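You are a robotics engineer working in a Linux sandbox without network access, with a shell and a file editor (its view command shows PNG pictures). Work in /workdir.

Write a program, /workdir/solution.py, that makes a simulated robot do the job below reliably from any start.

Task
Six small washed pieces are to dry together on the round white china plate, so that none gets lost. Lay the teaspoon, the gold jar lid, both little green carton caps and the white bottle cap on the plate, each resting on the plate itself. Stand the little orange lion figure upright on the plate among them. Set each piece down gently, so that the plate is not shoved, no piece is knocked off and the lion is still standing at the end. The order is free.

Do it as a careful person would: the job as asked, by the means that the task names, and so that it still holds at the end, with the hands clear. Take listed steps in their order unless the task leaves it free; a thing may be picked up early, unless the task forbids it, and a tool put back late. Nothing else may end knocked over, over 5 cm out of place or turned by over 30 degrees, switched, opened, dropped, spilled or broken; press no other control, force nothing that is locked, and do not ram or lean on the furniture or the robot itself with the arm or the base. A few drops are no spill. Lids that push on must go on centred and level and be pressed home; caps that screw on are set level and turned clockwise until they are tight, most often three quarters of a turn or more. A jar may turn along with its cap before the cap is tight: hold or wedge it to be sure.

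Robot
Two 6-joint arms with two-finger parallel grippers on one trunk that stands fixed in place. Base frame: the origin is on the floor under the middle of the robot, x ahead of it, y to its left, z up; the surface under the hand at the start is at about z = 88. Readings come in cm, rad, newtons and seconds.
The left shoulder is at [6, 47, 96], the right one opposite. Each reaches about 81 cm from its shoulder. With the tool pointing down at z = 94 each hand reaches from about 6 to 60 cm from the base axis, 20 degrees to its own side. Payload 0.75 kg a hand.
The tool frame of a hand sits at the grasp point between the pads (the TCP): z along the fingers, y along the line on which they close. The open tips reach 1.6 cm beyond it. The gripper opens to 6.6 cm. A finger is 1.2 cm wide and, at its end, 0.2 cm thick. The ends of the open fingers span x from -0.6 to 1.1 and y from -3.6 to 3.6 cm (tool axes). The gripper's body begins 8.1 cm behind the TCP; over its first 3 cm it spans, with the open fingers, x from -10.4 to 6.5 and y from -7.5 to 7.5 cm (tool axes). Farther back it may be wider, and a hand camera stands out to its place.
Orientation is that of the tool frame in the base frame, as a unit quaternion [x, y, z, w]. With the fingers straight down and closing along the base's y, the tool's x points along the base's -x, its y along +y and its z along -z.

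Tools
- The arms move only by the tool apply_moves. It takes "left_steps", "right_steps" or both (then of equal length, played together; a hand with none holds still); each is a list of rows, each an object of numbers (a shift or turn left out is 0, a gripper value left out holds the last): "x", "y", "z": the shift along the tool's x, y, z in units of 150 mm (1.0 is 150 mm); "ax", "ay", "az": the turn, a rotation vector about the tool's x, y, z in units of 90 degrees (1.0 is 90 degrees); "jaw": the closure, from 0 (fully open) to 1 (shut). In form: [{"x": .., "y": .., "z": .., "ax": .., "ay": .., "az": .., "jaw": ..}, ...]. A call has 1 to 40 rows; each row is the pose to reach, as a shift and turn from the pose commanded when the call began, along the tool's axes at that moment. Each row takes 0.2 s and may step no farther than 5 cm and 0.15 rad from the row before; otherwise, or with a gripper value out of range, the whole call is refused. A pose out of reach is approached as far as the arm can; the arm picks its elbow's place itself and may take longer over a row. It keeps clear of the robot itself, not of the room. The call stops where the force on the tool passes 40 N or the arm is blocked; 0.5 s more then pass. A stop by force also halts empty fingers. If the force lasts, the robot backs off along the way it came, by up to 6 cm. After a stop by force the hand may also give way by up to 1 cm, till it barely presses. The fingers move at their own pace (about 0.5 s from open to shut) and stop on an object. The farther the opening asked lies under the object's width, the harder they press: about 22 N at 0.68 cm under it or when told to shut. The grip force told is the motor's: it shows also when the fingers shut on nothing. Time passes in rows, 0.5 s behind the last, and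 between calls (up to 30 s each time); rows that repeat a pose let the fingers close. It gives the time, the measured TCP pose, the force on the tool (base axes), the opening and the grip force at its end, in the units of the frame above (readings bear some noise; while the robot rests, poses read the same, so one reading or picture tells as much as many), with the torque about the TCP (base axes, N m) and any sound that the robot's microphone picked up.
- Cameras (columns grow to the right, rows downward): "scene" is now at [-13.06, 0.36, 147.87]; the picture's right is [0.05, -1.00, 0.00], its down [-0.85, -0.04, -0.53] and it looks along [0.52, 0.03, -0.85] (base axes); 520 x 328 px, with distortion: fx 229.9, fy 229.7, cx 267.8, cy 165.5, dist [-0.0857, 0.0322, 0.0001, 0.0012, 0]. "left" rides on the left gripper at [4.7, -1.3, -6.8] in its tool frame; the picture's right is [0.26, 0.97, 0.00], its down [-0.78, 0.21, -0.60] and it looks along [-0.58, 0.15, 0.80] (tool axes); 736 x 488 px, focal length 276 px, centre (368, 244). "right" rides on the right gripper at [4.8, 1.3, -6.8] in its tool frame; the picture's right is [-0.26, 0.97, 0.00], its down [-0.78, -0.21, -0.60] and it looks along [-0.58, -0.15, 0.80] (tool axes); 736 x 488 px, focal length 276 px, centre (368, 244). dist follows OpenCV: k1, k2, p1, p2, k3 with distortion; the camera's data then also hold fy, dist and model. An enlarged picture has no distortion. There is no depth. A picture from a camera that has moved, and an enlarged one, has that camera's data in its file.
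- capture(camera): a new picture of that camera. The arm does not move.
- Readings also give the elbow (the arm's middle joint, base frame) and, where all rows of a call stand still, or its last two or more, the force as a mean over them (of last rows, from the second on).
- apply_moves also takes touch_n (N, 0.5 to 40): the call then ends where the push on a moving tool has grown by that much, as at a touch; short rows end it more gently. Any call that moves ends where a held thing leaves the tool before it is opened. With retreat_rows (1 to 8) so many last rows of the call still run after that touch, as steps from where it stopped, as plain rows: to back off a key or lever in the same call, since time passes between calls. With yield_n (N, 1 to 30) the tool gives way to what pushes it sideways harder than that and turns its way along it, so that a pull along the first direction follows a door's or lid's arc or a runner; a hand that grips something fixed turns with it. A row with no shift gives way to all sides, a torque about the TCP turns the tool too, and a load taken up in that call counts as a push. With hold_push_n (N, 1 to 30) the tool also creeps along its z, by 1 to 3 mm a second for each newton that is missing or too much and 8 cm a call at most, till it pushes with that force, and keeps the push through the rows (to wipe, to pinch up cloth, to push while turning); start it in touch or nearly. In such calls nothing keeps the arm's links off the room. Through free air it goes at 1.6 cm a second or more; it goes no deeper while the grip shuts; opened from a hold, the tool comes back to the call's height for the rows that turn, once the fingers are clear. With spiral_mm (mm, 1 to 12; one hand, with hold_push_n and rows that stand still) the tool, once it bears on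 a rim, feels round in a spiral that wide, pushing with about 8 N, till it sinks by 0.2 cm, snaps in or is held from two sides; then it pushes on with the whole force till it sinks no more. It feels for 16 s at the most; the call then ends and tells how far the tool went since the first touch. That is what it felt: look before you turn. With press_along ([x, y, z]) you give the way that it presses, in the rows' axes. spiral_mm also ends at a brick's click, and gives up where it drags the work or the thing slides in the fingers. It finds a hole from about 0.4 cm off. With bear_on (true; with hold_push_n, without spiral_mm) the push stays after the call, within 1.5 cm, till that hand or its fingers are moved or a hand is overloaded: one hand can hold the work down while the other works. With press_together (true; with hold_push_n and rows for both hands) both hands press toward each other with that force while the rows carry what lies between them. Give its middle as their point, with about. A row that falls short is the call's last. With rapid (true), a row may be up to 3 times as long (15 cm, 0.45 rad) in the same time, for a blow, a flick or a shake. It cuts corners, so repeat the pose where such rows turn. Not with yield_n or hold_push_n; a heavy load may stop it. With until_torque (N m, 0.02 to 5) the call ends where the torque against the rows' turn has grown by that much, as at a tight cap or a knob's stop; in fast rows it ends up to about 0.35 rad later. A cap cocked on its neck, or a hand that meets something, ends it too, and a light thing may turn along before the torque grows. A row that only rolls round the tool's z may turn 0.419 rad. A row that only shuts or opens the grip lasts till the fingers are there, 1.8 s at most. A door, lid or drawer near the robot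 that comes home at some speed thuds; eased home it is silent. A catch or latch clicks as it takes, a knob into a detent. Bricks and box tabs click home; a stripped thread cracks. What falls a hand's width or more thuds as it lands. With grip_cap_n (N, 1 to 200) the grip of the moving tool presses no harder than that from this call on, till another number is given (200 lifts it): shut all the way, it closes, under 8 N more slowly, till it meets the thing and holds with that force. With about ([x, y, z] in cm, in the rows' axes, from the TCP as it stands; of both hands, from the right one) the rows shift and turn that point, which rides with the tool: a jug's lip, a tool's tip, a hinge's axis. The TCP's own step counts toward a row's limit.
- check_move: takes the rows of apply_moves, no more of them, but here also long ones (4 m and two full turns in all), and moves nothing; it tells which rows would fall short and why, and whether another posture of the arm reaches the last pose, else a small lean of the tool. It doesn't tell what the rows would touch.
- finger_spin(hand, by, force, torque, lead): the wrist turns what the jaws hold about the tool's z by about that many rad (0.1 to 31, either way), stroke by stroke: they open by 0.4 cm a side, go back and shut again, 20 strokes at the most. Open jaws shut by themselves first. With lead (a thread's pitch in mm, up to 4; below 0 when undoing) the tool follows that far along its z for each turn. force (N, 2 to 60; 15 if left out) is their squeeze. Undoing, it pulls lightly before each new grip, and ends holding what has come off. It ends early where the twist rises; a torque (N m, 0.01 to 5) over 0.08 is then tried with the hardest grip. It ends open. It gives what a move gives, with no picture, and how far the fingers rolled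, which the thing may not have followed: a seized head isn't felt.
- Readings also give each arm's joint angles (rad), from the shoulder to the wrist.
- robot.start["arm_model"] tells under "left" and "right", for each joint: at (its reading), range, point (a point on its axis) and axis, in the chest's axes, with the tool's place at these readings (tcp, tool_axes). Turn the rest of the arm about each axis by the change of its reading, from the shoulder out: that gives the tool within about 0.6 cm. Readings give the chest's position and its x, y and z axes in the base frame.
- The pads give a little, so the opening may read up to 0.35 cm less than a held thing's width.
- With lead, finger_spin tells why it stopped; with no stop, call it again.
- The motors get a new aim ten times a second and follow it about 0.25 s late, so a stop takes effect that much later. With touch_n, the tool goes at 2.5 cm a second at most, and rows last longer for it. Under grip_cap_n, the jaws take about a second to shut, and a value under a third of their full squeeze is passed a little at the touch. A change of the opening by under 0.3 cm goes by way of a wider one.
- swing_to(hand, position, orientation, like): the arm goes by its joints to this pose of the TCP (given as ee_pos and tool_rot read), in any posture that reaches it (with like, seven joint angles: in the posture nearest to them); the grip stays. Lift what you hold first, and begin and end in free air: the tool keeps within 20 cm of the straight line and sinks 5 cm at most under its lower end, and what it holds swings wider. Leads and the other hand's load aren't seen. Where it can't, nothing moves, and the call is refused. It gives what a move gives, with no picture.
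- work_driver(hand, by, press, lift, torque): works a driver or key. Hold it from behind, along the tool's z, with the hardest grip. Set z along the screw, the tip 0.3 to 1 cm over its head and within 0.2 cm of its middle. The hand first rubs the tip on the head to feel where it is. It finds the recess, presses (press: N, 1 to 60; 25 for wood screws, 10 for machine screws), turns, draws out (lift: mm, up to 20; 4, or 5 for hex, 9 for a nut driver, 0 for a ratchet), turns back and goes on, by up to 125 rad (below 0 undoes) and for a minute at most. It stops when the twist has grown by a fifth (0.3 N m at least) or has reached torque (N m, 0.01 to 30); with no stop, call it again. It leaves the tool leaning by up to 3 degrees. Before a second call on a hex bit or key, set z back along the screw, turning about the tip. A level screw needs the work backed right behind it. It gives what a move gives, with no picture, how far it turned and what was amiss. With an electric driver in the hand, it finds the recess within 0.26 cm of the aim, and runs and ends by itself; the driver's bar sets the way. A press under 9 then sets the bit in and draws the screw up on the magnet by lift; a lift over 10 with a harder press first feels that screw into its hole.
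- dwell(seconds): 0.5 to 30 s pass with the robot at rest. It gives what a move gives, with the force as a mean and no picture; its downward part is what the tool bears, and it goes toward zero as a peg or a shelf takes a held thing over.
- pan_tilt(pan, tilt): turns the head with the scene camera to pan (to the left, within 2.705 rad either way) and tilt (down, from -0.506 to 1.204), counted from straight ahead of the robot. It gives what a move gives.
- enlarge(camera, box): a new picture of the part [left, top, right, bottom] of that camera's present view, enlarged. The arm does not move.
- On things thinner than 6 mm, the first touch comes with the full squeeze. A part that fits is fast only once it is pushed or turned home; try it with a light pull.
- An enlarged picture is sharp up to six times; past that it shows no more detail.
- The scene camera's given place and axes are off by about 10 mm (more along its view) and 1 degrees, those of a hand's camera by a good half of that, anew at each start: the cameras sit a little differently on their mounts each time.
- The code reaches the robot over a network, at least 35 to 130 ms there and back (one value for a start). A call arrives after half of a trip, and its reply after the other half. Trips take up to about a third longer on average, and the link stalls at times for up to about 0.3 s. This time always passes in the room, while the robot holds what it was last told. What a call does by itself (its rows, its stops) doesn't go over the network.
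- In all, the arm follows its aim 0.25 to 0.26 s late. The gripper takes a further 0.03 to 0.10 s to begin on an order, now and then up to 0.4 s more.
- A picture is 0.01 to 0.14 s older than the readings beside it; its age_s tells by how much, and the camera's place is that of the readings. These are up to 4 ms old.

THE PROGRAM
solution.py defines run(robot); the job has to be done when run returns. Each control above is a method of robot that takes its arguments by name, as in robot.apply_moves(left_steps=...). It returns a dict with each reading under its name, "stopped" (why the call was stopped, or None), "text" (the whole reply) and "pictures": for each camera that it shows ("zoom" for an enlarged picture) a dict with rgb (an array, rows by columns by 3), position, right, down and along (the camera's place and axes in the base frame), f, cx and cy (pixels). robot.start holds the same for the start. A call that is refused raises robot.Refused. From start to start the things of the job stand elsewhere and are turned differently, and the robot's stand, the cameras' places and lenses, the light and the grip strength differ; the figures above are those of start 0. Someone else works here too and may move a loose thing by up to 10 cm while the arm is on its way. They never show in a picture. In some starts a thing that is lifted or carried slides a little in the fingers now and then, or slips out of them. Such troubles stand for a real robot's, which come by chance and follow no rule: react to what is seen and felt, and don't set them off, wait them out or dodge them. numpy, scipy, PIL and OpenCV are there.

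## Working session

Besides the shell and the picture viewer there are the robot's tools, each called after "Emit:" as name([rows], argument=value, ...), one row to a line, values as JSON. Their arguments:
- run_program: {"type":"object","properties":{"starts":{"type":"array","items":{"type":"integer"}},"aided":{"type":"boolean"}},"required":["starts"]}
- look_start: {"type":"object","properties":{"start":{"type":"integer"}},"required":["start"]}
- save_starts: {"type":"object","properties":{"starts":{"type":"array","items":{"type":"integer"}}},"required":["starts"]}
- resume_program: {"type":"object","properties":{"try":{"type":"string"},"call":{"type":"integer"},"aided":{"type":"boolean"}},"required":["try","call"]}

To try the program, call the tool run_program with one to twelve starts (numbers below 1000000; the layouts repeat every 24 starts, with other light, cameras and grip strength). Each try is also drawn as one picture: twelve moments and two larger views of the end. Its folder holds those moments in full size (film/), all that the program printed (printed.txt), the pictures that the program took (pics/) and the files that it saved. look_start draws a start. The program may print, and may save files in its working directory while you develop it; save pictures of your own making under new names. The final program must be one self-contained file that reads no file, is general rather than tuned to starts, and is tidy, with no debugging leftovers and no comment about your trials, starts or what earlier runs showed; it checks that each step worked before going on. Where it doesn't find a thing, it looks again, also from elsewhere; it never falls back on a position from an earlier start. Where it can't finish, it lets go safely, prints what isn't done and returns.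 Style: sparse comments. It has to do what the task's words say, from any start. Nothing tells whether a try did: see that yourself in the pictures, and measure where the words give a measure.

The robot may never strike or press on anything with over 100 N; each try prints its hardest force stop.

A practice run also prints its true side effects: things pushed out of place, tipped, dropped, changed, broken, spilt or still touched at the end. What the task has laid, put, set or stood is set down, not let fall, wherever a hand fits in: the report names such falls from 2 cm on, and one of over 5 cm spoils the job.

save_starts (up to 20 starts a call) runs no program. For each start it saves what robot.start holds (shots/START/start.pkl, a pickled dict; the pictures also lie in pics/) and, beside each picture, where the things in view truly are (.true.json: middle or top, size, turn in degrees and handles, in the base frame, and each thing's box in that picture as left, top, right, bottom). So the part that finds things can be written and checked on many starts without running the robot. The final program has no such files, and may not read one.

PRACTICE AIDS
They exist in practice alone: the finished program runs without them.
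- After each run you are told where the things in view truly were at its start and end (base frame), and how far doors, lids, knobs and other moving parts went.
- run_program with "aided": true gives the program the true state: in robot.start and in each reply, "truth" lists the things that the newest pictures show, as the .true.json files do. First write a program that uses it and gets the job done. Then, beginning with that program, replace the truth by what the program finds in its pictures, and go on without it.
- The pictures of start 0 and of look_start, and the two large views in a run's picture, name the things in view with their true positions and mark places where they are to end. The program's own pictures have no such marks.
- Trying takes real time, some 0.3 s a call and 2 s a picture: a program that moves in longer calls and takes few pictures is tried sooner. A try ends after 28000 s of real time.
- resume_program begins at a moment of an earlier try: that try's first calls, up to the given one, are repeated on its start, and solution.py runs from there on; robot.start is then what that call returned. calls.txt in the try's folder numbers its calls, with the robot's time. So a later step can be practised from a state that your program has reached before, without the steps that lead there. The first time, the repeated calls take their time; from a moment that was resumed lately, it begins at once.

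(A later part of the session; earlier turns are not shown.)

```bash
cd /workdir/src; cat a_geom.py b_cam.py c_things.py
```

```text
"""Lay five small pieces on a plate and stand a lion figure among them.

The head camera surveys the counter, each arm is calibrated against what lies there, and the
hand cameras guide every grasp and every set-down. Lengths are in cm, angles in rad.
"""
import itertools
from collections import Counter
from dataclasses import dataclass, field, replace
from functools import lru_cache

import cv2
import numpy as np
from scipy.optimize import least_squares
from scipy.spatial.transform import Rotation

COUNTER = 88.0
UP = np.array([0.0, 0.0, 1.0])
JOINTS = [0, 1, 3, 4, 5, 6]
BRIGHT, DARK, EITHER = (1 / 3,) * 3, (-1 / 3,) * 3, None


def rot(v):
    return cv2.Rodrigues(np.asarray(v, float))[0]


def rotvec(R):
    return Rotation.from_matrix(R).as_rotvec()


def tool(heading, lean=0.0):
    """Fingers down, closing across `heading`, their tips swung towards it by `lean`."""
    return rot(heading * UP) @ rot([0, -lean, 0]) @ np.diag([-1.0, 1.0, -1.0])


def wrap(angle):
    return (angle + np.pi) % (2 * np.pi) - np.pi


def bearing(v):
    return np.arctan2(v[1], v[0])


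def flat(angle):
    return np.array([np.cos(angle), np.sin(angle), 0.0])


def apart(a, b):
    return np.hypot(a[0] - b[0], a[1] - b[1])


def box(x, y, z, n):
    """A grid of points over three spans."""
    return np.array(list(itertools.product(*(np.linspace(*span, k) for span, k in zip((x, y, z), n)))))


def lathe(profile, n=48):
    """Rings of points, one for each radius and height."""
    a = np.linspace(0, 2 * np.pi, n, endpoint=False)
    return np.vstack([np.c_[r * np.cos(a), r * np.sin(a), np.full(n, z)] for r, z in profile])


class Chain:
    """Kinematics of one arm."""

    def __init__(self, model, chest):
        self.at = np.array(model["at"])[JOINTS]
        self.range = np.array(model["range"])[JOINTS]
        self.points = np.array(model["point"])[JOINTS] + chest
        axes = np.array(model["axis"])[JOINTS]
        self.axes = axes / np.linalg.norm(axes, axis=1, keepdims=True)
        self.tcp = np.array(model["tcp"]) + chest
        self.frame = Rotation.from_matrix(np.array(model["tool_axes"]).T).as_matrix()
        self.shoulder = self.points[1]

    def forward(self, q):
        """Tool position and frame, and each joint's axis and a point on it."""
        R, t, axes, points = np.eye(3), np.zeros(3), [], []
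        for axis, point, turn in zip(self.axes, self.points, q - self.at):
            axes.append(R @ axis)
            points.append(R @ point + t)
            Q = rot(axis * turn)
            t, R = t + R @ (point - Q @ point), R @ Q
        return R @ self.tcp + t, R @ self.frame, np.array(axes), np.array(points)

    def inverse(self, p, R, q):
        """Joint angles near q for a tool pose, or None."""
        for _ in range(25):
            p0, R0, axes, points = self.forward(q)
            error = np.r_[p - p0, rotvec(R @ R0.T)]
            if np.abs(error).max() < 1e-5:
                return q
            step = np.linalg.lstsq(np.c_[np.cross(axes, p0 - points), axes].T, error, rcond=1e-5)[0]
            q = q + step * min(1.0, 0.4 / np.abs(step).max())
        return None


def camera_frame(picture):
    axes = np.stack([picture["right"], picture["down"], picture["along"]], 1)
    return np.array(picture["position"], float), Rotation.from_matrix(axes).as_matrix()


class HeadEye:
    """The head camera; x is the turn and the shift of its mount."""
    spread = np.array([0.015] * 3 + [1.0] * 3)

    def __init__(self):
        self.x = np.zeros(6)

    def place(self, shot):
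        C, R = shot.given
        return C + R @ self.x[3:], R @ rot(self.x[:3])

    def slopes(self, shot, X, g):
        """How residuals with gradient g at the points X change with x."""
        return -np.c_[np.cross(X - shot.C, g) @ shot.R, g @ shot.R]


class HandEye:
    """A hand camera and the true geometry of its arm; x is the turn and the shift of the
    mount, the offset of each joint, its give under gravity, and the shift of the arm's base."""
    spread = np.array([0.012] * 3 + [0.6, 0.6, 1.0] + [0.02] * 3 + [0.07] * 3 + [0.01] * 6 + [0.15] * 3)

    def __init__(self, chain):
        self.chain, self.x = chain, np.zeros(21)
        self.offset = self.bias = self.frame = None

    def learn_mount(self, views):
        """The nominal mount, from pairs of joint readings and pictures."""
        tools = [self.chain.forward(q)[:2] for q, _ in views]
        cameras = [camera_frame(picture) for _, picture in views]
        fit = np.linalg.lstsq(np.vstack([np.c_[R, np.eye(3)] for _, R in tools]),
                              np.hstack([c[0] - t[0] for c, t in zip(cameras, tools)]), rcond=None)[0]
        self.offset, self.bias = fit[:3], fit[3:]
        self.frame = Rotation.from_matrix([t[1].T @ c[1] for c, t in zip(cameras, tools)]).mean().as_matrix()

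    def shot(self, picture, q, gap):
        """The picture's own place is steadier than the joint readings, so they are taken from it."""
        C, Rc = camera_frame(picture)
        R = Rc @ self.frame.T
        return Shot(picture, self, self.chain.inverse(C - self.bias - R @ self.offset, R, q), gap)

    def load(self, q):
        p, R, axes, points = self.chain.forward(q)
        return np.cross(axes, p - 11 * R[:, 2] - points)[:, 2] / [1, 50, 30, 10, 10, 10]

    def bend(self, q):
        return self.x[6:12] + self.x[12:18] * self.load(q)

    def tool(self, q):
        p, R = self.chain.forward(q + self.bend(q))[:2]
        return p + self.x[18:], R

    def joints(self, p, R, near):
        q = self.chain.inverse(p - self.x[18:], R, near)
        return None if q is None else q - self.bend(q - self.bend(q))

    def place(self, shot):
        p, R = shot.hand = self.tool(shot.q)
        return p + R @ (self.offset + self.frame @ self.x[3:6]), R @ self.frame @ rot(self.x[:3])

    def slopes(self, shot, X, g):
        axes, points = self.chain.forward(shot.q + self.bend(shot.q))[2:]
        joints = np.cross(X, g) @ axes.T - g @ np.cross(axes, points).T
        return -np.c_[np.cross(X - shot.C, g) @ shot.R, g @ shot.R, joints, joints * self.load(shot.q), g]


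def finger(side, gap, top):
    """Corners of one finger in the tool frame, from its tip back to z = top."""
    return np.array([[x, side * (gap / 2 + y), 1.6 - back] for back in (0.0, 1.6 - top)
                     for x in (-0.41 - 0.154 * back, 0.70 + 0.209 * back)
                     for y in (0.1, 0.24 + 0.408 * back)])


class Shot:
    """A white-balanced picture together with the camera's corrected place."""

    def __init__(self, picture, eye, q=None, gap=None):
        rgb = cv2.GaussianBlur(np.asarray(picture["rgb"], np.float32), (0, 0), 0.6)
        pixels = rgb[::4, ::4].reshape(-1, 3)
        low = pixels.min(1)
        self.rgb = rgb / np.median(pixels[low >= np.percentile(low, 70)], 0).clip(20)
        self.size = np.array(rgb.shape[1::-1])
        self.f, self.centre = picture["f"], np.array([picture["cx"], picture["cy"]]) - 0.5
        self.eye, self.q, self.gap, self.given = eye, q, gap, camera_frame(picture)
        self.update()
        self.mask_fingers()

    def update(self):
        self.C, self.R = self.eye.place(self)

    def fingers(self, top):
        p, R = self.hand
        return [p + finger(side, self.gap, top) @ R.T for side in (-1, 1)]

    def mask_fingers(self):
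        hidden = np.zeros(self.rgb.shape[:2], np.uint8)
        for corners in self.fingers(-6.0) if self.q is not None else []:
            hull = cv2.convexHull(self.project(corners).astype(np.int32))
            cv2.fillConvexPoly(hidden, hull, 1)
        self.hidden = cv2.dilate(hidden, np.ones((7, 7), np.uint8))

    def depth(self, X):
        return (X - self.C) @ self.R[:, 2]

    def project(self, X):
        d = (X - self.C) @ self.R
        return self.centre + self.f * d[..., :2] / np.maximum(d[..., 2:], 0.3)

    def ground(self, uv, z):
        ray = self.R @ np.r_[(uv - self.centre) / self.f, 1.0]
        return self.C + ray * (z - self.C[2]) / min(ray[2], -1e-3)

    def sample(self, image, uv, outside=0.0):
        uv = uv.astype(np.float32)
        return cv2.remap(image, uv[..., 0], uv[..., 1], cv2.INTER_LINEAR, borderValue=outside)

    def shows(self, uv):
        return self.sample(self.hidden, uv, 1) == 0

    def top_view(self, area, z, step):
        """The picture laid on the plane at z: pixels, where they are valid, and their places."""
        x, y = np.meshgrid(*(np.arange(low, high, step) for low, high in zip(*area)))
        X = np.dstack([x, y, np.full_like(x, z)])
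        uv = self.project(X)
        return self.sample(self.rgb, uv), self.shows(uv) & (self.depth(X) > 1), X

    def outline(self, parts):
        """Points along the silhouette of convex parts, and its outward normals in the picture."""
        points, normals, hulls = [], [], []
        for part in parts:
            part = part[self.depth(part) > 1.0]
            if len(part) < 4:
                continue
            uv = self.project(part)
            ring = cv2.convexHull(uv.astype(np.float32), returnPoints=False).ravel()
            side = np.roll(uv[ring], -1, 0) - uv[ring]
            length = np.linalg.norm(side, axis=1) + 1e-9
            stretch = length * self.depth(part[ring] + part[np.roll(ring, -1)] - self.C)
            ends = np.cumsum(stretch)
            along = np.linspace(0, ends[-1], int(np.clip(length.sum() / 3, 12, 160)), endpoint=False)
            i = np.searchsorted(ends, along)
            share = ((ends[i] - along) / stretch[i])[:, None]
            points.append(share * part[ring][i] + (1 - share) * part[np.roll(ring, -1)][i])
            normal = side[:, ::-1] * [1, -1] / length[:, None]
            normals.append(normal[i])
            hulls.append((normal, (normal * uv[ring]).sum(1)))
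        if not points:
            return np.zeros((0, 3)), np.zeros((0, 2))
        owner = np.repeat(np.arange(len(points)), [len(p) for p in points])
        points, normals = np.vstack(points), np.vstack(normals)
        uv, keep = self.project(points), np.ones(len(points), bool)
        for k, (normal, offset) in enumerate(hulls):
            keep &= (owner == k) | ((uv @ normal.T - offset).max(1) > 0.5)
        return points[keep], normals[keep]

    def edges(self, X, normals, channel, span, least=0.03, masked=True):
        """Search along the normals for the steepest drop of a colour channel.
        Gives the points with an edge, its pixel and normal, and how many points were in view."""
        if not len(X):
            return X, normals, normals, 0
        steps = np.arange(-span - 1, span + 1.1, 0.5)
        uv = self.project(X)
        line = uv[:, None] + steps[:, None] * normals[:, None]
        seen = ((line > 0) & (line < self.size - 1)).all((1, 2))
        if masked:
            seen &= self.shows(uv[:, None] + np.array([-2, 0, 2])[:, None] * normals[:, None]).all(1)
        value = self.sample(self.rgb, line) @ np.asarray(channel or BRIGHT, float)
        drop = value[:, :-3] - value[:, 3:]
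        if channel is EITHER:
            drop = np.maximum(drop, -0.6 * drop)
        if masked:
            drop *= self.shows(line)[:, :-3] & self.shows(line)[:, 3:]
        j = drop.argmax(1)
        i = np.flatnonzero(seen & (j > 0) & (j < drop.shape[1] - 1) & (drop.max(1) > least))
        a, b, c = (drop[i, j[i] + k] for k in (-1, 0, 1))
        shift = steps[j[i]] + 0.75 + 0.25 * (a - c) / (a - 2 * b + c - 1e-9)
        return X[i], uv[i] + shift[:, None] * normals[i], normals[i], int(seen.sum())

    def misfit(self, X, pixels, normals):
        """Distances of projected points from their edges, and the gradient by the points."""
        d = (X - self.C) @ self.R
        across = (normals * d[:, :2]).sum(1) / d[:, 2]
        g = np.c_[normals, -across] * (self.f / d[:, 2:]) @ self.R.T
        return ((self.project(X) - pixels) * normals).sum(1), g


@dataclass(eq=False)
class Kind:
    """A sort of thing. Its outline is that of the convex `parts` and shows in the colour `channel`;
    `discs` (offset along x, radius) cover its footprint; `body` holds points on its outside.
    It is gripped at `grip`, where it is `width` wide, with the tips `depth` beyond that point."""
    name: str
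    height: float
    discs: list
    parts: list = None
    channel: tuple = BRIGHT
    hues: tuple = None
    body: np.ndarray = None
    grip: tuple = None
    width: float = 0.0
    depth: float = 0.0


def ball(radii, centre, n=160):
    k = np.arange(n) + 0.5
    z = 1 - 2 * k / n
    r = np.sqrt(1 - z * z)
    return np.c_[r * np.cos(2.4 * k), r * np.sin(2.4 * k), z] * radii + centre


def lion_parts():
    mane = [ball(0.57, [1.42 * np.sin(t), 0.32, 2.28 + 1.43 * np.cos(t)])
            for t in np.linspace(-2.09, 2.09, 7)]
    return [lathe([(1.0, 0), (1.0, 1.5)]), ball([1.62, 1.27, 1.56], [0, 0, 2.33], 400)] + mane


SPOON_PROFILE = np.array([(-7.0, 0.32, 0.13), (-6.3, 0.46, 0.2), (-4.7, 0.3, 0.3), (-2.0, 0.22, 0.83),
                          (1.1, 0.15, 1.33), (2.4, 0.17, 1.33), (3.3, 1.0, 0.8), (4.5, 1.3, 0.8), (6.3, 0.9, 0.8)])


def spoon_parts():
    """The profile holds the half width and the height at places along the spoon."""
    sections = [box((x, x), (-w, w), (z - 0.07, z + 0.07), (1, 2, 2)) for x, w, z in SPOON_PROFILE[:6]]
    bowl = lathe([(1.0, 1.05), (0.5, 0.35), (0.1, 0.0)], 32)
    bowl[:, 1:] *= 1 - 0.1 * bowl[:, :1]
    bowl = bowl * [2.3, 1.37, 1] + [4.75, 0, 0]
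    return [np.vstack(pair) for pair in zip(sections, sections[1:])] + [bowl]


PLATE = Kind("plate", 2.0, [(0, 10.0)], [lathe([(9.97, 1.93), (9.97, 1.98)], 72)])
ROLL = Kind("kitchen roll", 23.0, [(0, 5.7)])
BOTTLE = Kind("spray bottle", 27.0, [(-2.7, 3.4), (0, 3.4), (2.7, 3.4)])
TAP = Kind("tap", 30.0, [(-8, 5.0), (0, 5.0), (8, 5.0)])
GOLD = Kind("gold jar lid", 1.4, [(0, 3.05)], [lathe([(2.96, 0), (2.92, 1.27), (2.72, 1.35)])],
            channel=(0.7, 0.7, -1.4), hues=(36.5, 62), body=lathe([(3.0, 0), (3.0, 1.4), (0, 0)], 20),
            grip=(0, 0, 0.85), width=6.0, depth=0.6)
GREEN = Kind("green carton cap", 1.1, [(0, 1.35)], [lathe([(1.3, 0), (1.26, 0.92), (1.09, 1.07)])],
             channel=(-1, 2, -1), hues=(85, 165), body=lathe([(1.3, 0), (1.3, 1.1)], 16),
             grip=(0, 0, 0.75), width=2.6, depth=0.5)
WHITE = Kind("white bottle cap", 1.8, [(0, 1.7)], [lathe([(1.69, 1.77)])],
             channel=EITHER, body=lathe([(1.7, 0), (1.7, 1.8)], 16),
             grip=(0, 0, 1.1), width=3.4, depth=0.8)
SPOON = Kind("teaspoon", 1.4, [(x, 0.6) for x in np.arange(-6.4, 3, 1.2)] + [(4.0, 1.45), (5.5, 1.45)],
             spoon_parts(), channel=DARK, body=np.vstack(spoon_parts()),
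             grip=(-0.3, 0, 1.1), width=0.5, depth=0.8)
LION = Kind("lion", 4.2, [(0, 1.9)], lion_parts(), channel=(1, 0, -1), hues=(14, 36.5),
            body=np.vstack([lathe([(1.0, 0)], 16), ball(1.62, [0, 0, 2.35], 80)]),
            grip=(0, 0, 2.33), width=3.4, depth=1.3)
PIECES = {GOLD: 1, SPOON: 1, GREEN: 2, WHITE: 1, LION: 1}


@dataclass(eq=False)
class Thing:
    """A thing with the middle of its foot at `pos`; `score` tells how well it was seen."""
    kind: Kind
    pos: np.ndarray
    R: np.ndarray = field(default_factory=lambda: np.eye(3))
    score: float = 0.0

    def parts(self):
        return [self.pos + part @ self.R.T for part in self.kind.parts]

    def body(self):
        return self.pos + self.kind.body @ self.R.T

    def middle(self):
        return self.pos + self.R[:, 2] * self.kind.height / 2

    def grip(self):
        return self.pos + self.R @ self.kind.grip

    def top(self):
        return np.vstack(self.parts())[:, 2].max() if self.kind.parts else self.pos[2] + self.kind.height

    def yaw(self):
        return bearing(self.R[:, 0])

    def tilt(self):
        return np.arccos(min(1.0, self.R[2, 2]))

    def fallen(self):
        return self.kind is LION and self.tilt() > 0.6

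    def way(self):
        """The bearing of a long piece, which is gripped across it; None for a round one."""
        if self.fallen():
            return bearing(self.R[:, 2])
        return self.yaw() if self.kind is SPOON else None

    def discs(self):
        """The footprint as rows of x, y and radius."""
        x, r = np.array(self.kind.discs).T
        return np.c_[self.middle()[:2] + x[:, None] * self.R[:2, 0], r + 0.4 * self.fallen()]


def best(things):
    return max(things, key=lambda thing: thing.score)


def gap_between(a, b):
    a, b = a.discs(), b.discs()
    return (np.linalg.norm(a[:, None, :2] - b[:, :2], axis=2) - a[:, 2:] - b[:, 2]).min()


def dish(r):
    """Height of the plate's inside at a distance from its middle."""
    return COUNTER + np.interp(r, [6.3, 10.0], [0.62, 1.97])


def surface(X, plate):
    """Height of the plate or of the counter under points."""
    r = np.linalg.norm(X[:, :2] - plate.pos[:2], axis=1) if plate else np.full(len(X), np.inf)
    return np.where(r < 10, dish(r), COUNTER)


def over_plate(thing, plate):
    return plate is not None and apart(thing.middle(), plate.pos) < 9.8


def within_plate(thing, plate):
    discs = thing.discs()
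    return (np.linalg.norm(discs[:, :2] - plate.pos[:2], axis=1) + discs[:, 2]).max() < 10.0


def touching(thing, plate):
    """The thing raised or lowered until it just meets what is under it."""
    X = thing.body()
    support = plate if thing.kind is SPOON or over_plate(thing, plate) else None
    return replace(thing, pos=thing.pos + UP * (surface(X, support) - X[:, 2]).max())


def resting(thing, plate):
    """The thing as it comes to rest from level, following the slope of the plate."""
    if thing.fallen():
        return touching(thing, plate)
    way, slope = flat(thing.yaw()), 0.0
    if thing.kind is SPOON:
        slope = np.diff(surface(thing.pos + np.outer([-6.8, 4.7], way), plate))[0] / 11.5
    elif over_plate(thing, plate):
        way, r = flat(bearing(thing.pos - plate.pos)), apart(thing.pos, plate.pos)
        foot = 1.0 if thing.kind is LION else thing.kind.width / 2
        slope = (dish(r + foot) - dish(r - foot)) / (2 * foot)
    R = rot(np.arctan(slope) * np.cross(way, UP)) @ rot(thing.yaw() * UP)
    return touching(replace(thing, R=R), plate)
```

```bash
cd /workdir/src; cat d_find.py
```

```text
SEARCH = np.array([[20.0, -50.0], [73.0, 54.0]])
FIXED = 1e-3


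def robust_step(rows, residuals, scale, x, spread):
    """One Gauss-Newton step on pixel residuals, with a prior that keeps x within its spread."""
    weight = 0.5 / np.sqrt(1 + (residuals / scale) ** 2)
    A = np.vstack([rows * weight[:, None], np.diag(1 / spread)])
    return -np.linalg.solve(A.T @ A, A.T @ np.r_[residuals * weight, x / spread])


def refit(thing, shots, shift=(2, 2, FIXED), turn=(FIXED,) * 3, spans=(0.6, 0.3, 0.1), axes=np.eye(3)):
    """Shift and turn a thing, by about as much as allowed along the axes, until its outline lies
    on edges that are sought within the spans. Its score is the share of outline that does."""
    thing, x = replace(thing, score=0.0), np.zeros(6)
    for span in spans:
        found, seen, total = [], 0, 0
        for shot in shots:
            pixels = np.clip(span * shot.f / max(shot.depth(thing.middle()), 5), 2, 30)
            outline = shot.outline(thing.parts())
            X, uv, normals, count = shot.edges(*outline, thing.kind.channel, pixels)
            found.append((shot, (X - thing.pos) @ thing.R, uv, normals, np.full(len(X), pixels / 3)))
            seen, total = seen + count, total + len(outline[0])
        scale = np.hstack([f[4] for f in found])
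        if len(scale) < 6:
            return thing
        for _ in range(3):
            rows, residuals, pivot = [], [], thing.middle()
            for shot, own, uv, normals, _ in found:
                X = thing.pos + own @ thing.R.T
                r, g = shot.misfit(X, uv, normals)
                rows.append(np.c_[g @ axes, np.cross(X - pivot, g) @ axes])
                residuals.append(r)
            step = robust_step(np.vstack(rows), np.hstack(residuals), scale, x, np.r_[shift, turn])
            x += step
            Q = rot(axes @ step[3:])
            thing.pos, thing.R = pivot + axes @ step[:3] + Q @ (thing.pos - pivot), Q @ thing.R
    thing.score = (np.abs(np.hstack(residuals)) < 1.6 * scale).sum() / max(seen, 0.4 * total)
    return thing


def follow(thing, shots, spans=(0.6, 0.3, 0.1), rise=FIXED):
    """Fit a thing anew that may have slid a little on its support."""
    spin = 0.3 if thing.kind in (SPOON, LION) else FIXED
    return refit(thing, shots, (2, 2, rise), (FIXED, FIXED, spin), spans)


def standing_lion(lion, shots):
    return best(follow(replace(lion, R=rot(yaw * UP)), shots) for yaw in np.arange(8) * np.pi / 4)


def lion_pose(lion, shots, plate):
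    """The lion standing or fallen, whichever suits the pictures."""
    head = lion.grip()
    standing = standing_lion(resting(Thing(LION, head), plate), shots)
    if standing.score > 0.8:
        return standing
    attitudes = [rot(way * UP) @ rot([0, 1.45, 0]) @ rot(roll * UP)
                 for way in np.arange(12) * np.pi / 6 for roll in np.arange(8) * np.pi / 4]
    rough = [refit(touching(Thing(LION, head - R @ LION.grip, R), plate), shots,
                   (2, 2, 0.5), (0.6,) * 3, (1.0, 0.5, 0.25)) for R in attitudes]
    rough.sort(key=lambda t: -t.score)
    return best([standing] + [refit(t, shots, (1, 1, 0.5), (0.4,) * 3, (0.4, 0.2, 0.1, 0.1)) for t in rough[:12]])


def piece_pose(piece, shots):
    """A piece that may lie askew or on top of another."""
    return best(refit(replace(piece, pos=piece.pos + rise * UP), shots, (1, 1, 1), (0.3,) * 3, (0.9, 0.5, 0.25, 0.1))
                for rise in (0.0, 1.0))


def load_pose(load, shot, axes):
    """A held piece, which may have slid or swung between the pads; y is their closing line."""
    shift = (0.3, 0.05, 0.1) if load.kind is SPOON else (0.5, 0.1, 0.4)
    turn = (0.03, 0.2, {LION: 0.3, SPOON: 0.03}.get(load.kind, FIXED))
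    return refit(load, [shot], shift, turn, (0.8, 0.4, 0.2, 0.1), axes)


def coloured(shot, hues):
    hue, saturation, value = cv2.split(cv2.cvtColor(shot.rgb, cv2.COLOR_RGB2HSV))
    mask = (hue > hues[0]) & (hue < hues[1]) & (saturation > 0.52) & (value > 0.12) & (shot.hidden == 0)
    return cv2.morphologyEx(mask.astype(np.uint8), cv2.MORPH_OPEN, np.ones((3, 3), np.uint8))


def blobs(shot, kind):
    """Middles of the patches that have a kind's colour and about its size."""
    _, _, stats, middles = cv2.connectedComponentsWithStats(coloured(shot, kind.hues))
    for stat, uv in zip(stats[1:], middles[1:]):
        pos = shot.ground(uv, COUNTER + kind.height / 2) - UP * kind.height / 2
        if shot.depth(pos) < 100:
            hull = cv2.convexHull(shot.project(pos + np.vstack(kind.parts)).astype(np.float32))
            if 0.3 < stat[4] / cv2.contourArea(hull) < 1.7:
                yield uv


def peaks(score, least, count):
    """Rows and columns of the highest local maxima."""
    cells = np.argwhere((score == cv2.dilate(score, np.ones((15, 15), np.uint8))) & (score > least))
    return sorted(map(tuple, cells), key=lambda cell: -score[cell])[:count]


def ring_score(rgb, valid, radius, blur=0.8):
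    """How much each pixel looks like the middle of a bright disc, from -1 to 1."""
    grey = cv2.GaussianBlur(np.log(rgb.mean(2) + 0.05), (0, 0), blur)
    gy, gx = np.gradient(grey)
    gain = cv2.erode(valid.astype(np.float32), np.ones((5, 5), np.uint8)) / (np.hypot(gx, gy) + 0.012)
    y, x = np.mgrid[-int(radius) - 3:int(radius) + 4, -int(radius) - 3:int(radius) + 4]
    r = np.hypot(x, y) + 1e-6
    band = np.exp(-0.5 * ((r - radius) / blur) ** 2)
    band /= band.sum() * r
    return -cv2.filter2D(gx * gain, -1, x * band) - cv2.filter2D(gy * gain, -1, y * band)


def grounded(shot, kind, uv, rise, plate, yaw=0.0):
    """The resting thing whose point at `rise` over its foot is seen at a pixel."""
    thing = Thing(kind, shot.ground(uv, COUNTER + 1.0 + rise) - rise * UP, rot(yaw * UP))
    for _ in range(3):
        thing = resting(thing, plate)
        point = thing.pos + rise * thing.R[:, 2]
        thing.pos = thing.pos + shot.ground(uv, point[2]) - point
    return thing


def plates(shot):
    rgb, valid, places = shot.top_view(SEARCH, COUNTER + 1.95, 0.25)
    for cell in peaks(ring_score(rgb, valid, 39.9, 1.2), 0.12, 2):
        plate = refit(Thing(PLATE, places[cell] - 1.95 * UP), [shot], (2, 2, 2))
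        plate.pos = shot.ground(shot.project(plate.pos + 1.95 * UP), COUNTER + 1.95) - 1.95 * UP
        yield plate


def white_caps(shot, plate):
    rgb, valid, places = shot.top_view(SEARCH, COUNTER + 1.9, 0.15)
    score = ring_score(rgb, valid, 11.3)
    plain = (rgb.min(2) > 0.45) & (rgb.min(2) > 0.75 * rgb.max(2))
    disc = cv2.getStructuringElement(cv2.MORPH_ELLIPSE, (19, 19)).astype(np.float32)
    score *= cv2.filter2D(plain.astype(np.float32), -1, disc / disc.sum()) > 0.9
    for cell in peaks(score, 0.2, 3):
        cap = follow(grounded(shot, WHITE, shot.project(places[cell]), 1.77, plate), [shot], (0.3, 0.1))
        yield replace(cap, score=cap.score * min(1.0, score[cell] / 0.75))


def spoon_kernels(angle, step):
    """Filters for a bowl and a stem that are darker than each of their flanks."""
    y, x = np.mgrid[-42:43, -42:43] * step
    u, v = x * np.cos(angle) + y * np.sin(angle), y * np.cos(angle) - x * np.sin(angle)
    oval, stem = np.hypot((u - 4.7) / 2.25, v / 1.4), np.abs(u + 2.3) < 4.4
    for inside, beside in ((oval < 0.9, np.abs(oval - 1.5) < 0.15),
                           (stem & (np.abs(v) < 0.3), stem & (np.abs(np.abs(v) - 1.1) < 0.3))):
        for flank in (beside & (v > 0), beside & (v < 0)):
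            yield inside / inside.sum() - flank / flank.sum()


def spoon_score(spoon, shot, plate):
    """How much of the handle and of the bowl is darker than both its flanks, in a plain surround."""
    x = np.r_[np.arange(-6.6, 2.1, 0.5), np.arange(3.3, 6.3, 0.5)]
    w, z = (np.interp(x, SPOON_PROFILE[:, 0], SPOON_PROFILE[:, k]) for k in (1, 2))
    X, bowl = spoon.pos + np.c_[x, 0 * x, z] @ spoon.R.T, x > 3
    uv, scale = shot.project(X), shot.f / shot.depth(X).clip(1)
    across = (shot.project(X + 0.1 * spoon.R[:, 0]) - uv)[:, ::-1] * [1, -1]
    across /= np.linalg.norm(across, axis=1)[:, None] + 1e-9
    half = np.abs(((shot.project(X + np.outer(w, np.cross(UP, spoon.R[:, 0]))) - uv) * across).sum(1))
    half = np.maximum(half, 0.5 * w * scale)
    beside = half[:, None] + np.outer(scale, [0.35, 0.6, 0.85, 1.1])
    inside = np.outer(np.where(bowl, 0.85 * half, half + 0.15 * scale), np.linspace(-1, 1, 9))
    line = uv[:, None] + np.hstack([-beside, inside, beside])[..., None] * across[:, None]
    rgb = shot.sample(shot.rgb, line)
    core = np.sort(rgb[:, 4:13].mean(2), 1)
    flank = np.minimum(rgb[:, :4].max((1, 2)), rgb[:, 13:].max((1, 2))).clip(0.01)
    dark = np.clip((0.88 - np.where(bowl, core[:, 3], core[:, 1]) / flank) / 0.12, 0, 1) * (flank > 0.5)
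    seen = shot.shows(line).all(1) & (np.median(np.ptp(rgb[:, 4:13], axis=2), 1) < 0.25)
    if plate:
        seen &= [not 9.7 < apart(shot.ground(pixel, COUNTER + 1.95), plate.pos) < 11.5 for pixel in uv]
    around = shot.project(spoon.pos + lathe([(1, 0)], 24) * [9, 3.5, 0] @ rot(spoon.yaw() * UP).T)[None]
    murky = (shot.sample(shot.rgb, around).max(2) < 0.5) & shot.shows(around)
    shares = [dark[seen & part].sum() / max((seen & part).sum(), 0.7 * part.sum()) for part in (bowl, ~bowl)]
    return min(shares) * (murky.mean() < 0.3)


def fit_spoon(spoon, shot, plate):
    spoon = refit(spoon, [shot], (2, 2, FIXED), (0.25, FIXED, 0.3), (0.9, 0.5, 0.25, 0.12), rot(spoon.yaw() * UP))
    return replace(spoon, score=spoon_score(spoon, shot, plate) * min(1.0, 0.4 + spoon.score))


def spoons(shot, plate, step=0.2):
    rgb, valid, places = shot.top_view(SEARCH, COUNTER + 0.9, step)
    grey = rgb.mean(2)
    ground = cv2.morphologyEx(grey, cv2.MORPH_CLOSE, cv2.getStructuringElement(cv2.MORPH_ELLIPSE, (21, 21)))
    vivid = cv2.dilate((np.ptp(rgb, axis=2) > 0.22).astype(np.uint8), np.ones((3, 3), np.uint8))
    dark = np.clip((1 - grey / (ground + 1e-3) - 0.08) / 0.3, 0, 1) * (vivid == 0)
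    dark = (np.where(ground < 0.4, 1, dark) * valid).astype(np.float32)
    score, angles = np.zeros_like(dark), np.zeros_like(dark)
    for angle in np.radians(np.arange(0, 360, 6)):
        match = np.min([cv2.filter2D(dark, -1, kernel) for kernel in spoon_kernels(angle, step)], 0)
        angles[match > score] = angle
        score = np.maximum(score, match)
    for cell in peaks(score, 0.15, 7):
        yield fit_spoon(grounded(shot, SPOON, shot.project(places[cell]), 0.9, plate, angles[cell]), shot, plate)


def candidates(shot, kind, plate, avoid):
    if kind is PLATE:
        return list(plates(shot))
    if kind.hues:
        things = [grounded(shot, kind, uv, kind.height / 2, plate) for uv in blobs(shot, kind)]
    else:
        things = (spoons if kind is SPOON else white_caps)(shot, plate)
    things = [t for t in things if (t.pos[:2] > SEARCH[0] + 4).all() and (t.pos[:2] < SEARCH[1] - 4).all()
              and (shot.q is None or shot.depth(t.pos) < 35) and all(gap_between(t, other) > -1.0 for other in avoid)]
    if kind is LION:
        return [lion_pose(t, [shot], plate) for t in things]
    return [follow(t, [shot]) for t in things] if kind.hues else things


def track(thing, shots, plate):
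    """The best sighting of a known thing near its last place."""
    return best(fit_spoon(thing, shot, plate) if thing.kind is SPOON else follow(thing, [shot]) for shot in shots)


def find(shots, kind, count, known=(), plate=None, avoid=()):
    """The best distinct sightings of a kind; known things that are still in place come first."""
    tracked = [track(thing, shots, plate) for thing in known]
    sure = [t for t in tracked if t.score > 0.75]
    if len(sure) < count or len(sure) > 1 and apart(sure[0].pos, sure[1].pos) < 2.0:
        tracked += [t for shot in shots for t in candidates(shot, kind, plate, avoid)]
    chosen = []
    for thing in sorted(tracked, key=lambda t: (t not in sure, -t.score)):
        if thing.score > 0.45 and all(apart(thing.middle(), t.middle()) > 2.0 for t in chosen):
            chosen.append(thing)
    return chosen[:count]


def tall_things(shot):
    """The kitchen roll, known by its top and its dark core, the spray bottle, by its label,
    and the tap, by the edge of the sink."""
    rgb, valid, places = shot.top_view(SEARCH + [[15, 0], [8, 0]], COUNTER + ROLL.height, 0.25)
    score = np.minimum(2 * ring_score(rgb, valid, 22.4, 1.2), -ring_score(rgb, valid, 8.0, 1.2))
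    found = [Thing(ROLL, places[cell] - ROLL.height * UP) for cell in peaks(score, 0.25, 1)]
    label = cv2.morphologyEx(coloured(shot, (10, 36.5)), cv2.MORPH_CLOSE, np.ones((7, 7), np.uint8))
    for left, top, width, height, area in cv2.connectedComponentsWithStats(label)[2][1:]:
        foot = shot.ground(np.array([left + width / 2, top + height]), COUNTER + 1.0)
        if area * (shot.depth(foot) / shot.f) ** 2 > 24 and 45 < foot[0] < 73 and abs(foot[1]) < 45:
            found.append(Thing(BOTTLE, np.array([foot[0] + 2.9, foot[1], COUNTER]), rot(np.pi / 2 * UP)))
    rgb, valid, places = shot.top_view([[44, -55], [56, -15]], COUNTER, 0.5)
    sink = np.flatnonzero((np.percentile(rgb.max(2), 90, axis=1) < 0.3) & valid.all(1))
    return found + [Thing(TAP, np.array([57, places[row, 0, 1] - 17, COUNTER])) for row in sink[-1:]]
```

```bash
cd /workdir/src; cat e_cal.py f_arm.py g_scene.py
```

```text
def finger_outline(shot):
    X, normals = shot.outline(shot.fingers(-2.5))
    near_tip = (X - shot.hand[0]) @ shot.hand[1][:, 2] > -1.0
    return X[near_tip], normals[near_tip]


def find_fingers(eye, shots):
    """Shift a hand camera's mount until the fingertips lie where every picture is dark."""
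    shot = shots[0]
    dark = (np.max([s.rgb.mean(2) for s in shots], 0) < 0.45).astype(np.float32)
    X, normals = finger_outline(shot)
    shifts = np.stack(np.meshgrid(*(np.arange(-k, k, 0.15) for k in (1.8, 1.8, 3.0))), -1).reshape(-1, 3)
    uv = shot.project(X[::2] - (shifts @ shot.R.T)[:, None])
    score = (shot.sample(dark, uv - 5 * normals[::2]) - shot.sample(dark, uv + 5 * normals[::2])).mean(1)
    eye.x[3:6] += shifts[np.argmax(score - 0.003 * (shifts ** 2).sum(1))]


def rough_sighting(shot, thing):
    middle, near = thing.middle(), []
    if shot.q is None:
        near = [shot.project(middle)]
    elif thing.kind.hues:
        near = [uv for uv in blobs(shot, thing.kind) if apart(shot.ground(uv, middle[2]), middle) < 7]
    if len(near) != 1:
        return np.zeros((0, 3)), np.zeros((0, 2)), np.zeros((0, 2))
    return np.array([middle] * 2), np.array(near * 2), np.eye(2)


def calibrate(shots, things):
    """Fit all cameras, the arms' geometry and the things' places to the pictures together.
    Gives each camera's median misfit in pixels."""
    eyes = list(dict.fromkeys(s.eye for s in shots))
    first = dict(zip(eyes, np.cumsum([0] + [len(e.x) for e in eyes])))
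    spread = np.hstack([e.spread for e in eyes] + [np.full(2 * len(things), 10.0)])
    base = len(spread) - 2 * len(things)
    for eye in eyes:
        if isinstance(eye, HandEye):
            find_fingers(eye, [s for s in shots if s.eye is eye])
    for shot in shots:
        shot.update()
    for span in (None, 10, 6, 3, 2, 2):
        terms = []
        for shot in shots:
            shot.mask_fingers()
            if shot.q is not None:
                X, uv, normals, _ = shot.edges(*finger_outline(shot), DARK, span or 10, 0.15, masked=False)
                terms.append((shot, None, (X - shot.hand[0]) @ shot.hand[1], uv, normals))
            for k, thing in enumerate(things):
                if span:
                    X, uv, normals, _ = shot.edges(*shot.outline(thing.parts()), thing.kind.channel, span)
                else:
                    X, uv, normals = rough_sighting(shot, thing)
                terms.append((shot, k, X - thing.pos, uv, normals))
        for scale in [span / 4] * 2 if span else [40, 20, 10, 5, 3]:
            rows, residuals, misfits = [], [], {eye: [] for eye in eyes}
            for shot, k, own, uv, normals in terms:
                X = shot.hand[0] + own @ shot.hand[1].T if k is None else things[k].pos + own
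                r, g = shot.misfit(X, uv, normals)
                row, slopes = np.zeros((len(r), len(spread))), shot.eye.slopes(shot, X, g)
                if k is None:
                    slopes[:, 6:] = 0
                else:
                    row[:, base + 2 * k:base + 2 * k + 2] = g[:, :2]
                    misfits[shot.eye].extend(np.abs(r))
                row[:, first[shot.eye]:first[shot.eye] + len(shot.eye.x)] = slopes
                rows.append(row)
                residuals.append(r)
            x = np.hstack([e.x for e in eyes] + [np.zeros(2 * len(things))])
            step = robust_step(np.vstack(rows), np.hstack(residuals), scale, x, spread)
            for eye in eyes:
                eye.x += step[first[eye]:first[eye] + len(eye.x)]
            for thing, move in zip(things, step[base:].reshape(-1, 2)):
                thing.pos[:2] += move
            for shot in shots:
                shot.update()
    return {eye: np.median(m) if len(m) > 100 else np.inf for eye, m in misfits.items()}


class Trouble(Exception):
    """A step did not work, and the counter has to be looked at anew."""


OPEN = 6.6
REACH, STRETCH = 57.3, 58.5


class Arm:
    """One arm. A pose is x, y, z, heading and lean of the true tool. Each joint follows its
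    order only outside a band of friction and sag, which is allowed for and learnt on the way."""

    def __init__(self, robot, side):
        self.robot, self.side = robot, side
        self.sign = 1 if side == "left" else -1
        self.chain = Chain(robot.start["arm_model"][side], np.array(robot.start["chest position"]))
        self.eye = HandEye(self.chain)
        self.home = np.array([25.0, 41.0 * self.sign, 113.0, -0.3 * self.sign, 0.0])
        self.learnt = np.zeros((2, 6))
        self.pose, self.order, self.held = self.home.copy(), None, None
        self.jaw, self.lost_track = 0.0, True
        self.read(robot.start)

    def read(self, reply):
        self.q = np.array(reply[self.side + "_joint angles"])[JOINTS]
        self.gap = reply[self.side + "_finger_gap"]

    def where(self):
        return self.eye.tool(self.q)

    def measured(self):
        p, R = self.where()
        heading = bearing(R[:, 1]) - np.pi / 2
        return np.r_[p, heading, np.arctan2(R[:, 2] @ flat(heading), -R[2, 2])]

    def picture(self):
        return self.robot.capture(camera=self.side)["pictures"][self.side]

    def look(self):
        return self.eye.shot(self.picture(), self.q, self.gap)

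    def radial(self, p):
        return bearing(p[:2] - self.chain.shoulder[:2])

    def distance(self, p):
        return apart(p, self.chain.shoulder)

    def overreach(self, pose, reach=REACH):
        """How far the wrist would lie beyond its comfortable reach, and in which direction."""
        wrist = pose[:3] - 20 * tool(*pose[3:])[:, 2] - self.chain.shoulder
        return np.hypot(*wrist[:2]) - np.sqrt(reach ** 2 - wrist[2] ** 2), flat(bearing(wrist))

    def drawn_in(self, pose, reach=REACH):
        excess, direction = self.overreach(pose, reach)
        return np.r_[pose[:3] - max(excess, 0.0) * direction, pose[3:]]

    def can_take(self, pose):
        guess = np.array([-self.radial(pose), 0.2, 1.3, 0.0, 1.5, wrap(pose[3] - self.radial(pose))])
        q = self.eye.joints(pose[:3], tool(*pose[3:]), guess)
        return q is not None and bool(np.all((q > self.chain.range[:, 0] + 0.08) & (q < self.chain.range[:, 1] - 0.08)))

    def between(self, a, b, share):
        """A pose on the straight way from a to b, the wrist rolling evenly."""
        pose = a + share * (b - a)
        twists = [wrap(end[3] - self.radial(end)) for end in (a, b)]
        pose[3] = self.radial(pose) + twists[0] + share * (twists[1] - twists[0])
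        return pose

    def band(self, q):
        """Joint angle less order for each joint while it rises and while it falls."""
        reach = self.distance(self.chain.forward(q)[3][4])
        middle = np.array([0, 0.52 * reach, 7, 0, 2.5, 0]) / 1000
        half = np.array([3, 0.42 * reach, 8, 2.5, 3, 3]) / 1000
        rising, falling = np.array([middle - half, middle + half]) + self.learnt
        return rising, np.maximum(falling, rising)

    def send(self, orders, **options):
        path = [self.order]
        for order in orders:
            (p0, R0), (p1, R1) = (self.chain.forward(o)[:2] for o in (path[-1], order))
            steps = 1 + int(max(np.linalg.norm(p1 - p0) / 4.6, np.linalg.norm(rotvec(R0.T @ R1)) / 0.14))
            path += list(np.linspace(path[-1], order, steps + 1)[1:])
        for k in range(1, len(path), 40):
            p0, R0 = self.chain.forward(self.order)[:2]
            rows = []
            for order in path[k:k + 40]:
                p, R = self.chain.forward(order)[:2]
                values = np.r_[R0.T @ (p - p0) / 15, rotvec(R0.T @ R) / (np.pi / 2), self.jaw]
                rows.append(dict(zip(("x", "y", "z", "ax", "ay", "az", "jaw"), values.tolist())))
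            reply = self.robot.apply_moves(**{self.side + "_steps": rows}, **options)
            self.read(reply)
            self.order = order
            if reply["stopped"]:
                self.order, self.lost_track = self.q, True
                self.pose = self.measured()
                raise Trouble(f"the {self.side} arm was stopped: {reply['stopped']}")

    def glide(self, *poses, pace=2.5):
        """Go through the poses, easing in and out of each. Gives what is left to go."""
        q, lag, orders = self.q, self.q - self.order, []
        start = np.r_[self.where()[0], self.pose[3:]]
        for pose in poses:
            turn = np.abs(self.between(start, pose, 1e-3) - self.between(start, pose, 0))[3:].sum() * 1e3
            n = 2 + int(1.5 * max(np.linalg.norm(pose[:3] - start[:3]) / pace, turn / 0.1))
            for t in np.arange(1, n + 1) / n:
                step = self.drawn_in(self.between(start, pose, t * t * (3 - 2 * t)), STRETCH)
                target = self.eye.joints(step[:3], tool(*step[3:]), q)
                if target is None:
                    raise Trouble(f"the {self.side} arm can't go there")
                rising, falling = self.band(target)
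                lag = np.clip(lag - 8 * (target - q), rising, falling)
                q = target
                orders.append(q - lag)
            start = pose
        self.pose = np.array(poses[-1], float)
        self.send(orders + orders[-1:])
        slid = np.array([lag == rising, lag == falling]) * [0.3, 0.4, 0.3, 0, 0, 0]
        self.learnt += slid * np.clip(self.q - q, -0.01, 0.01)
        self.learnt = np.clip(self.learnt, -0.015, 0.015)
        dev('glide', self.side, self.pose[:3] - self.where()[0], (self.q - q) * 1000, self.learnt * 1000)  # dev
        return self.pose[:3] - self.where()[0]

    def settle(self, pose, across, other, tries=4):
        """Go to a pose, to within `across` along the fingers' closing line and `other` otherwise."""
        for _ in range(tries):
            error = np.abs(self.glide(pose, pace=1.5) @ tool(pose[3]))
            if np.all(error < [other, across, other]):
                break

    def sink(self, z, step):
        """Lower the tool to a height in small steps, or until it comes to rest on something.
        Gives how much is left to go."""
        lag, R, q, least = self.q - self.order, tool(*self.pose[3:]), self.q, 0.0
        self.pose[2] = self.where()[0][2]
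        stall = max(0.35, self.distance(self.pose) ** 2 / 5500)
        for aim in [*np.arange(self.pose[2] - step, z + 0.05, -step), z, z - 0.15]:
            target = self.eye.joints(np.r_[self.pose[:2], aim], R, q)
            if target is None or self.pose[2] < z + 0.1:
                break
            rising, falling = self.band(target)
            lag, q = np.clip(lag - 30 * (target - q), np.minimum(rising, lag), np.maximum(falling, lag)), target
            self.send([q - lag] * 2)
            self.pose[2] = self.where()[0][2]
            dev('sink', self.side, aim - z, self.pose[2] - z)  # dev
            least = min(least, self.pose[2] - aim)
            if self.pose[2] - aim > least + stall:
                break
        return self.pose[2] - z

    def relax(self):
        """Take the strain off the joints, so that the tool stays where it is."""
        self.send([self.q - np.mean(self.band(self.q), 0)])

    def set_gap(self, gap, **options):
        self.jaw = float(np.clip(1 - gap / OPEN, 0, 1))
        self.send([self.order] * 2, **options)

    def grips(self, kind):
        return 0.45 * kind.width < self.gap < kind.width + 0.7

    def go_home(self):
        """Swing to the resting pose, which also makes the order known again."""
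        p, R = self.home[:3], tool(*self.home[3:])
        self.read(self.robot.swing_to(hand=self.side, position=p.tolist(),
                                      orientation=Rotation.from_matrix(R).as_quat().tolist()))
        self.order, self.pose, self.lost_track = self.chain.inverse(p, R, self.q), self.home.copy(), False


SURE = 0.62


class Scene:
    """What is known to be on the counter, and the head camera that watches it.
    Pieces that are out of sight stay in `unseen`, so that the arms still keep clear of them."""

    def __init__(self, robot):
        self.robot, self.eye = robot, HeadEye()
        self.plate = self.view = self.overview = None
        self.tall, self.pieces, self.unseen, self.tiles = [], [], [], []
        self.dropped = set()

    def things(self, but=None):
        return [t for t in [self.plate] + self.tall + self.pieces + self.unseen if t not in (None, but)]

    def aim(self, pan, tilt):
        self.robot.pan_tilt(pan=pan, tilt=tilt)
        self.view = Shot(self.robot.capture(camera="scene")["pictures"]["scene"], self.eye)

    def zoom(self, x, y, top):
        uv = self.view.project(box(x, y, (COUNTER, top), (2, 2, 2)))
        middle = (uv.min(0) + uv.max(0)) / 2
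        half = (np.ptp(uv, axis=0) / self.view.size).max() * self.view.size / 2
        frame = np.r_[np.maximum(middle - half, 0), np.minimum(middle + half, self.view.size)]
        return Shot(self.robot.enlarge(camera="scene", box=frame.tolist())["pictures"]["zoom"], self.eye)

    def zoom_on(self, place, half):
        return self.zoom(place[0] + [-half, half], place[1] + [-half, half], COUNTER + 2)

    def look(self):
        self.overview = self.zoom((24, 70), (-38, 42), COUNTER + 27)
        self.tiles = [self.zoom((21, 70), (y - 20, y + 20), COUNTER + 2) for y in (28, 0, -27)]
        self.recognise()

    def recognise(self, close_shots=()):
        shots = self.tiles + list(close_shots)
        tall = tall_things(self.overview)
        self.tall = tall + [t for t in self.tall if all(t.kind is not u.kind for u in tall)]
        self.plate = next(iter(find(shots, PLATE, 1, [self.plate] if self.plate else [])), None)
        known, self.pieces, self.unseen = self.pieces + self.unseen, [], []
        for kind, count in PIECES.items():
            before = [t for t in known if t.kind is kind]
            found = find(shots, kind, count, before, self.plate, self.tall)
            gone = [t for t in before if all(apart(t.middle(), u.middle()) > 2.0 for u in found)]
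            self.pieces += found
            self.unseen += [replace(t, score=0.0) for t in gone[:count - sum(t.score > SURE for t in found)]]
        dev('seen', self)  # dev

    def complete(self):
        return self.plate is not None and sum(t.score > SURE for t in self.pieces) == sum(PIECES.values())

    def landmarks(self):
        return [t for t in self.pieces + [self.plate] if t and t.kind in (GREEN, WHITE, GOLD, PLATE) and t.score > SURE]

    def follow_plate(self, shots):
        """Find the plate anew, and take what lies on it along. Gives how far it has moved."""
        found = find(shots, PLATE, 1, [self.plate])
        if not found:
            raise Trouble("the plate is out of sight")
        shift = found[0].pos - self.plate.pos
        laid = [t for t in self.pieces + self.unseen if over_plate(t, self.plate)]
        self.plate = found[0]
        for piece in laid:
            piece.pos = piece.pos + shift
        if np.linalg.norm(shift) > 1.5 and any(track(t, shots, self.plate).score < SURE for t in laid):
            raise Trouble("the plate has been moved")
        return shift

    def done(self, piece):
        least = 0.2 if piece.kind in self.dropped else -0.7
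        return (self.plate is not None and within_plate(piece, self.plate) and not piece.fallen()
                and all(gap_between(piece, t) > least for t in self.pieces if t is not piece))

    def undone(self):
        """The names of the pieces that are not seen to be where they belong."""
        return [kind.name for kind, count in PIECES.items()
                for _ in range(count - sum(t.kind is kind and self.done(t) for t in self.pieces))]

    def bare(self, thing):
        """Whether there is plain, free counter under and around a thing."""
        X = np.vstack([np.r_[x, y, COUNTER] + lathe([(0.5 * r, 0), (r + 1.5, 0), (r + 3, 0)], 10)
                       for x, y, r in thing.discs()])
        return (any(shot.sample(shot.rgb, shot.project(X)[None]).min() > 0.4 for shot in self.tiles)
                and all(gap_between(thing, t) > 3 for t in self.things()))
```

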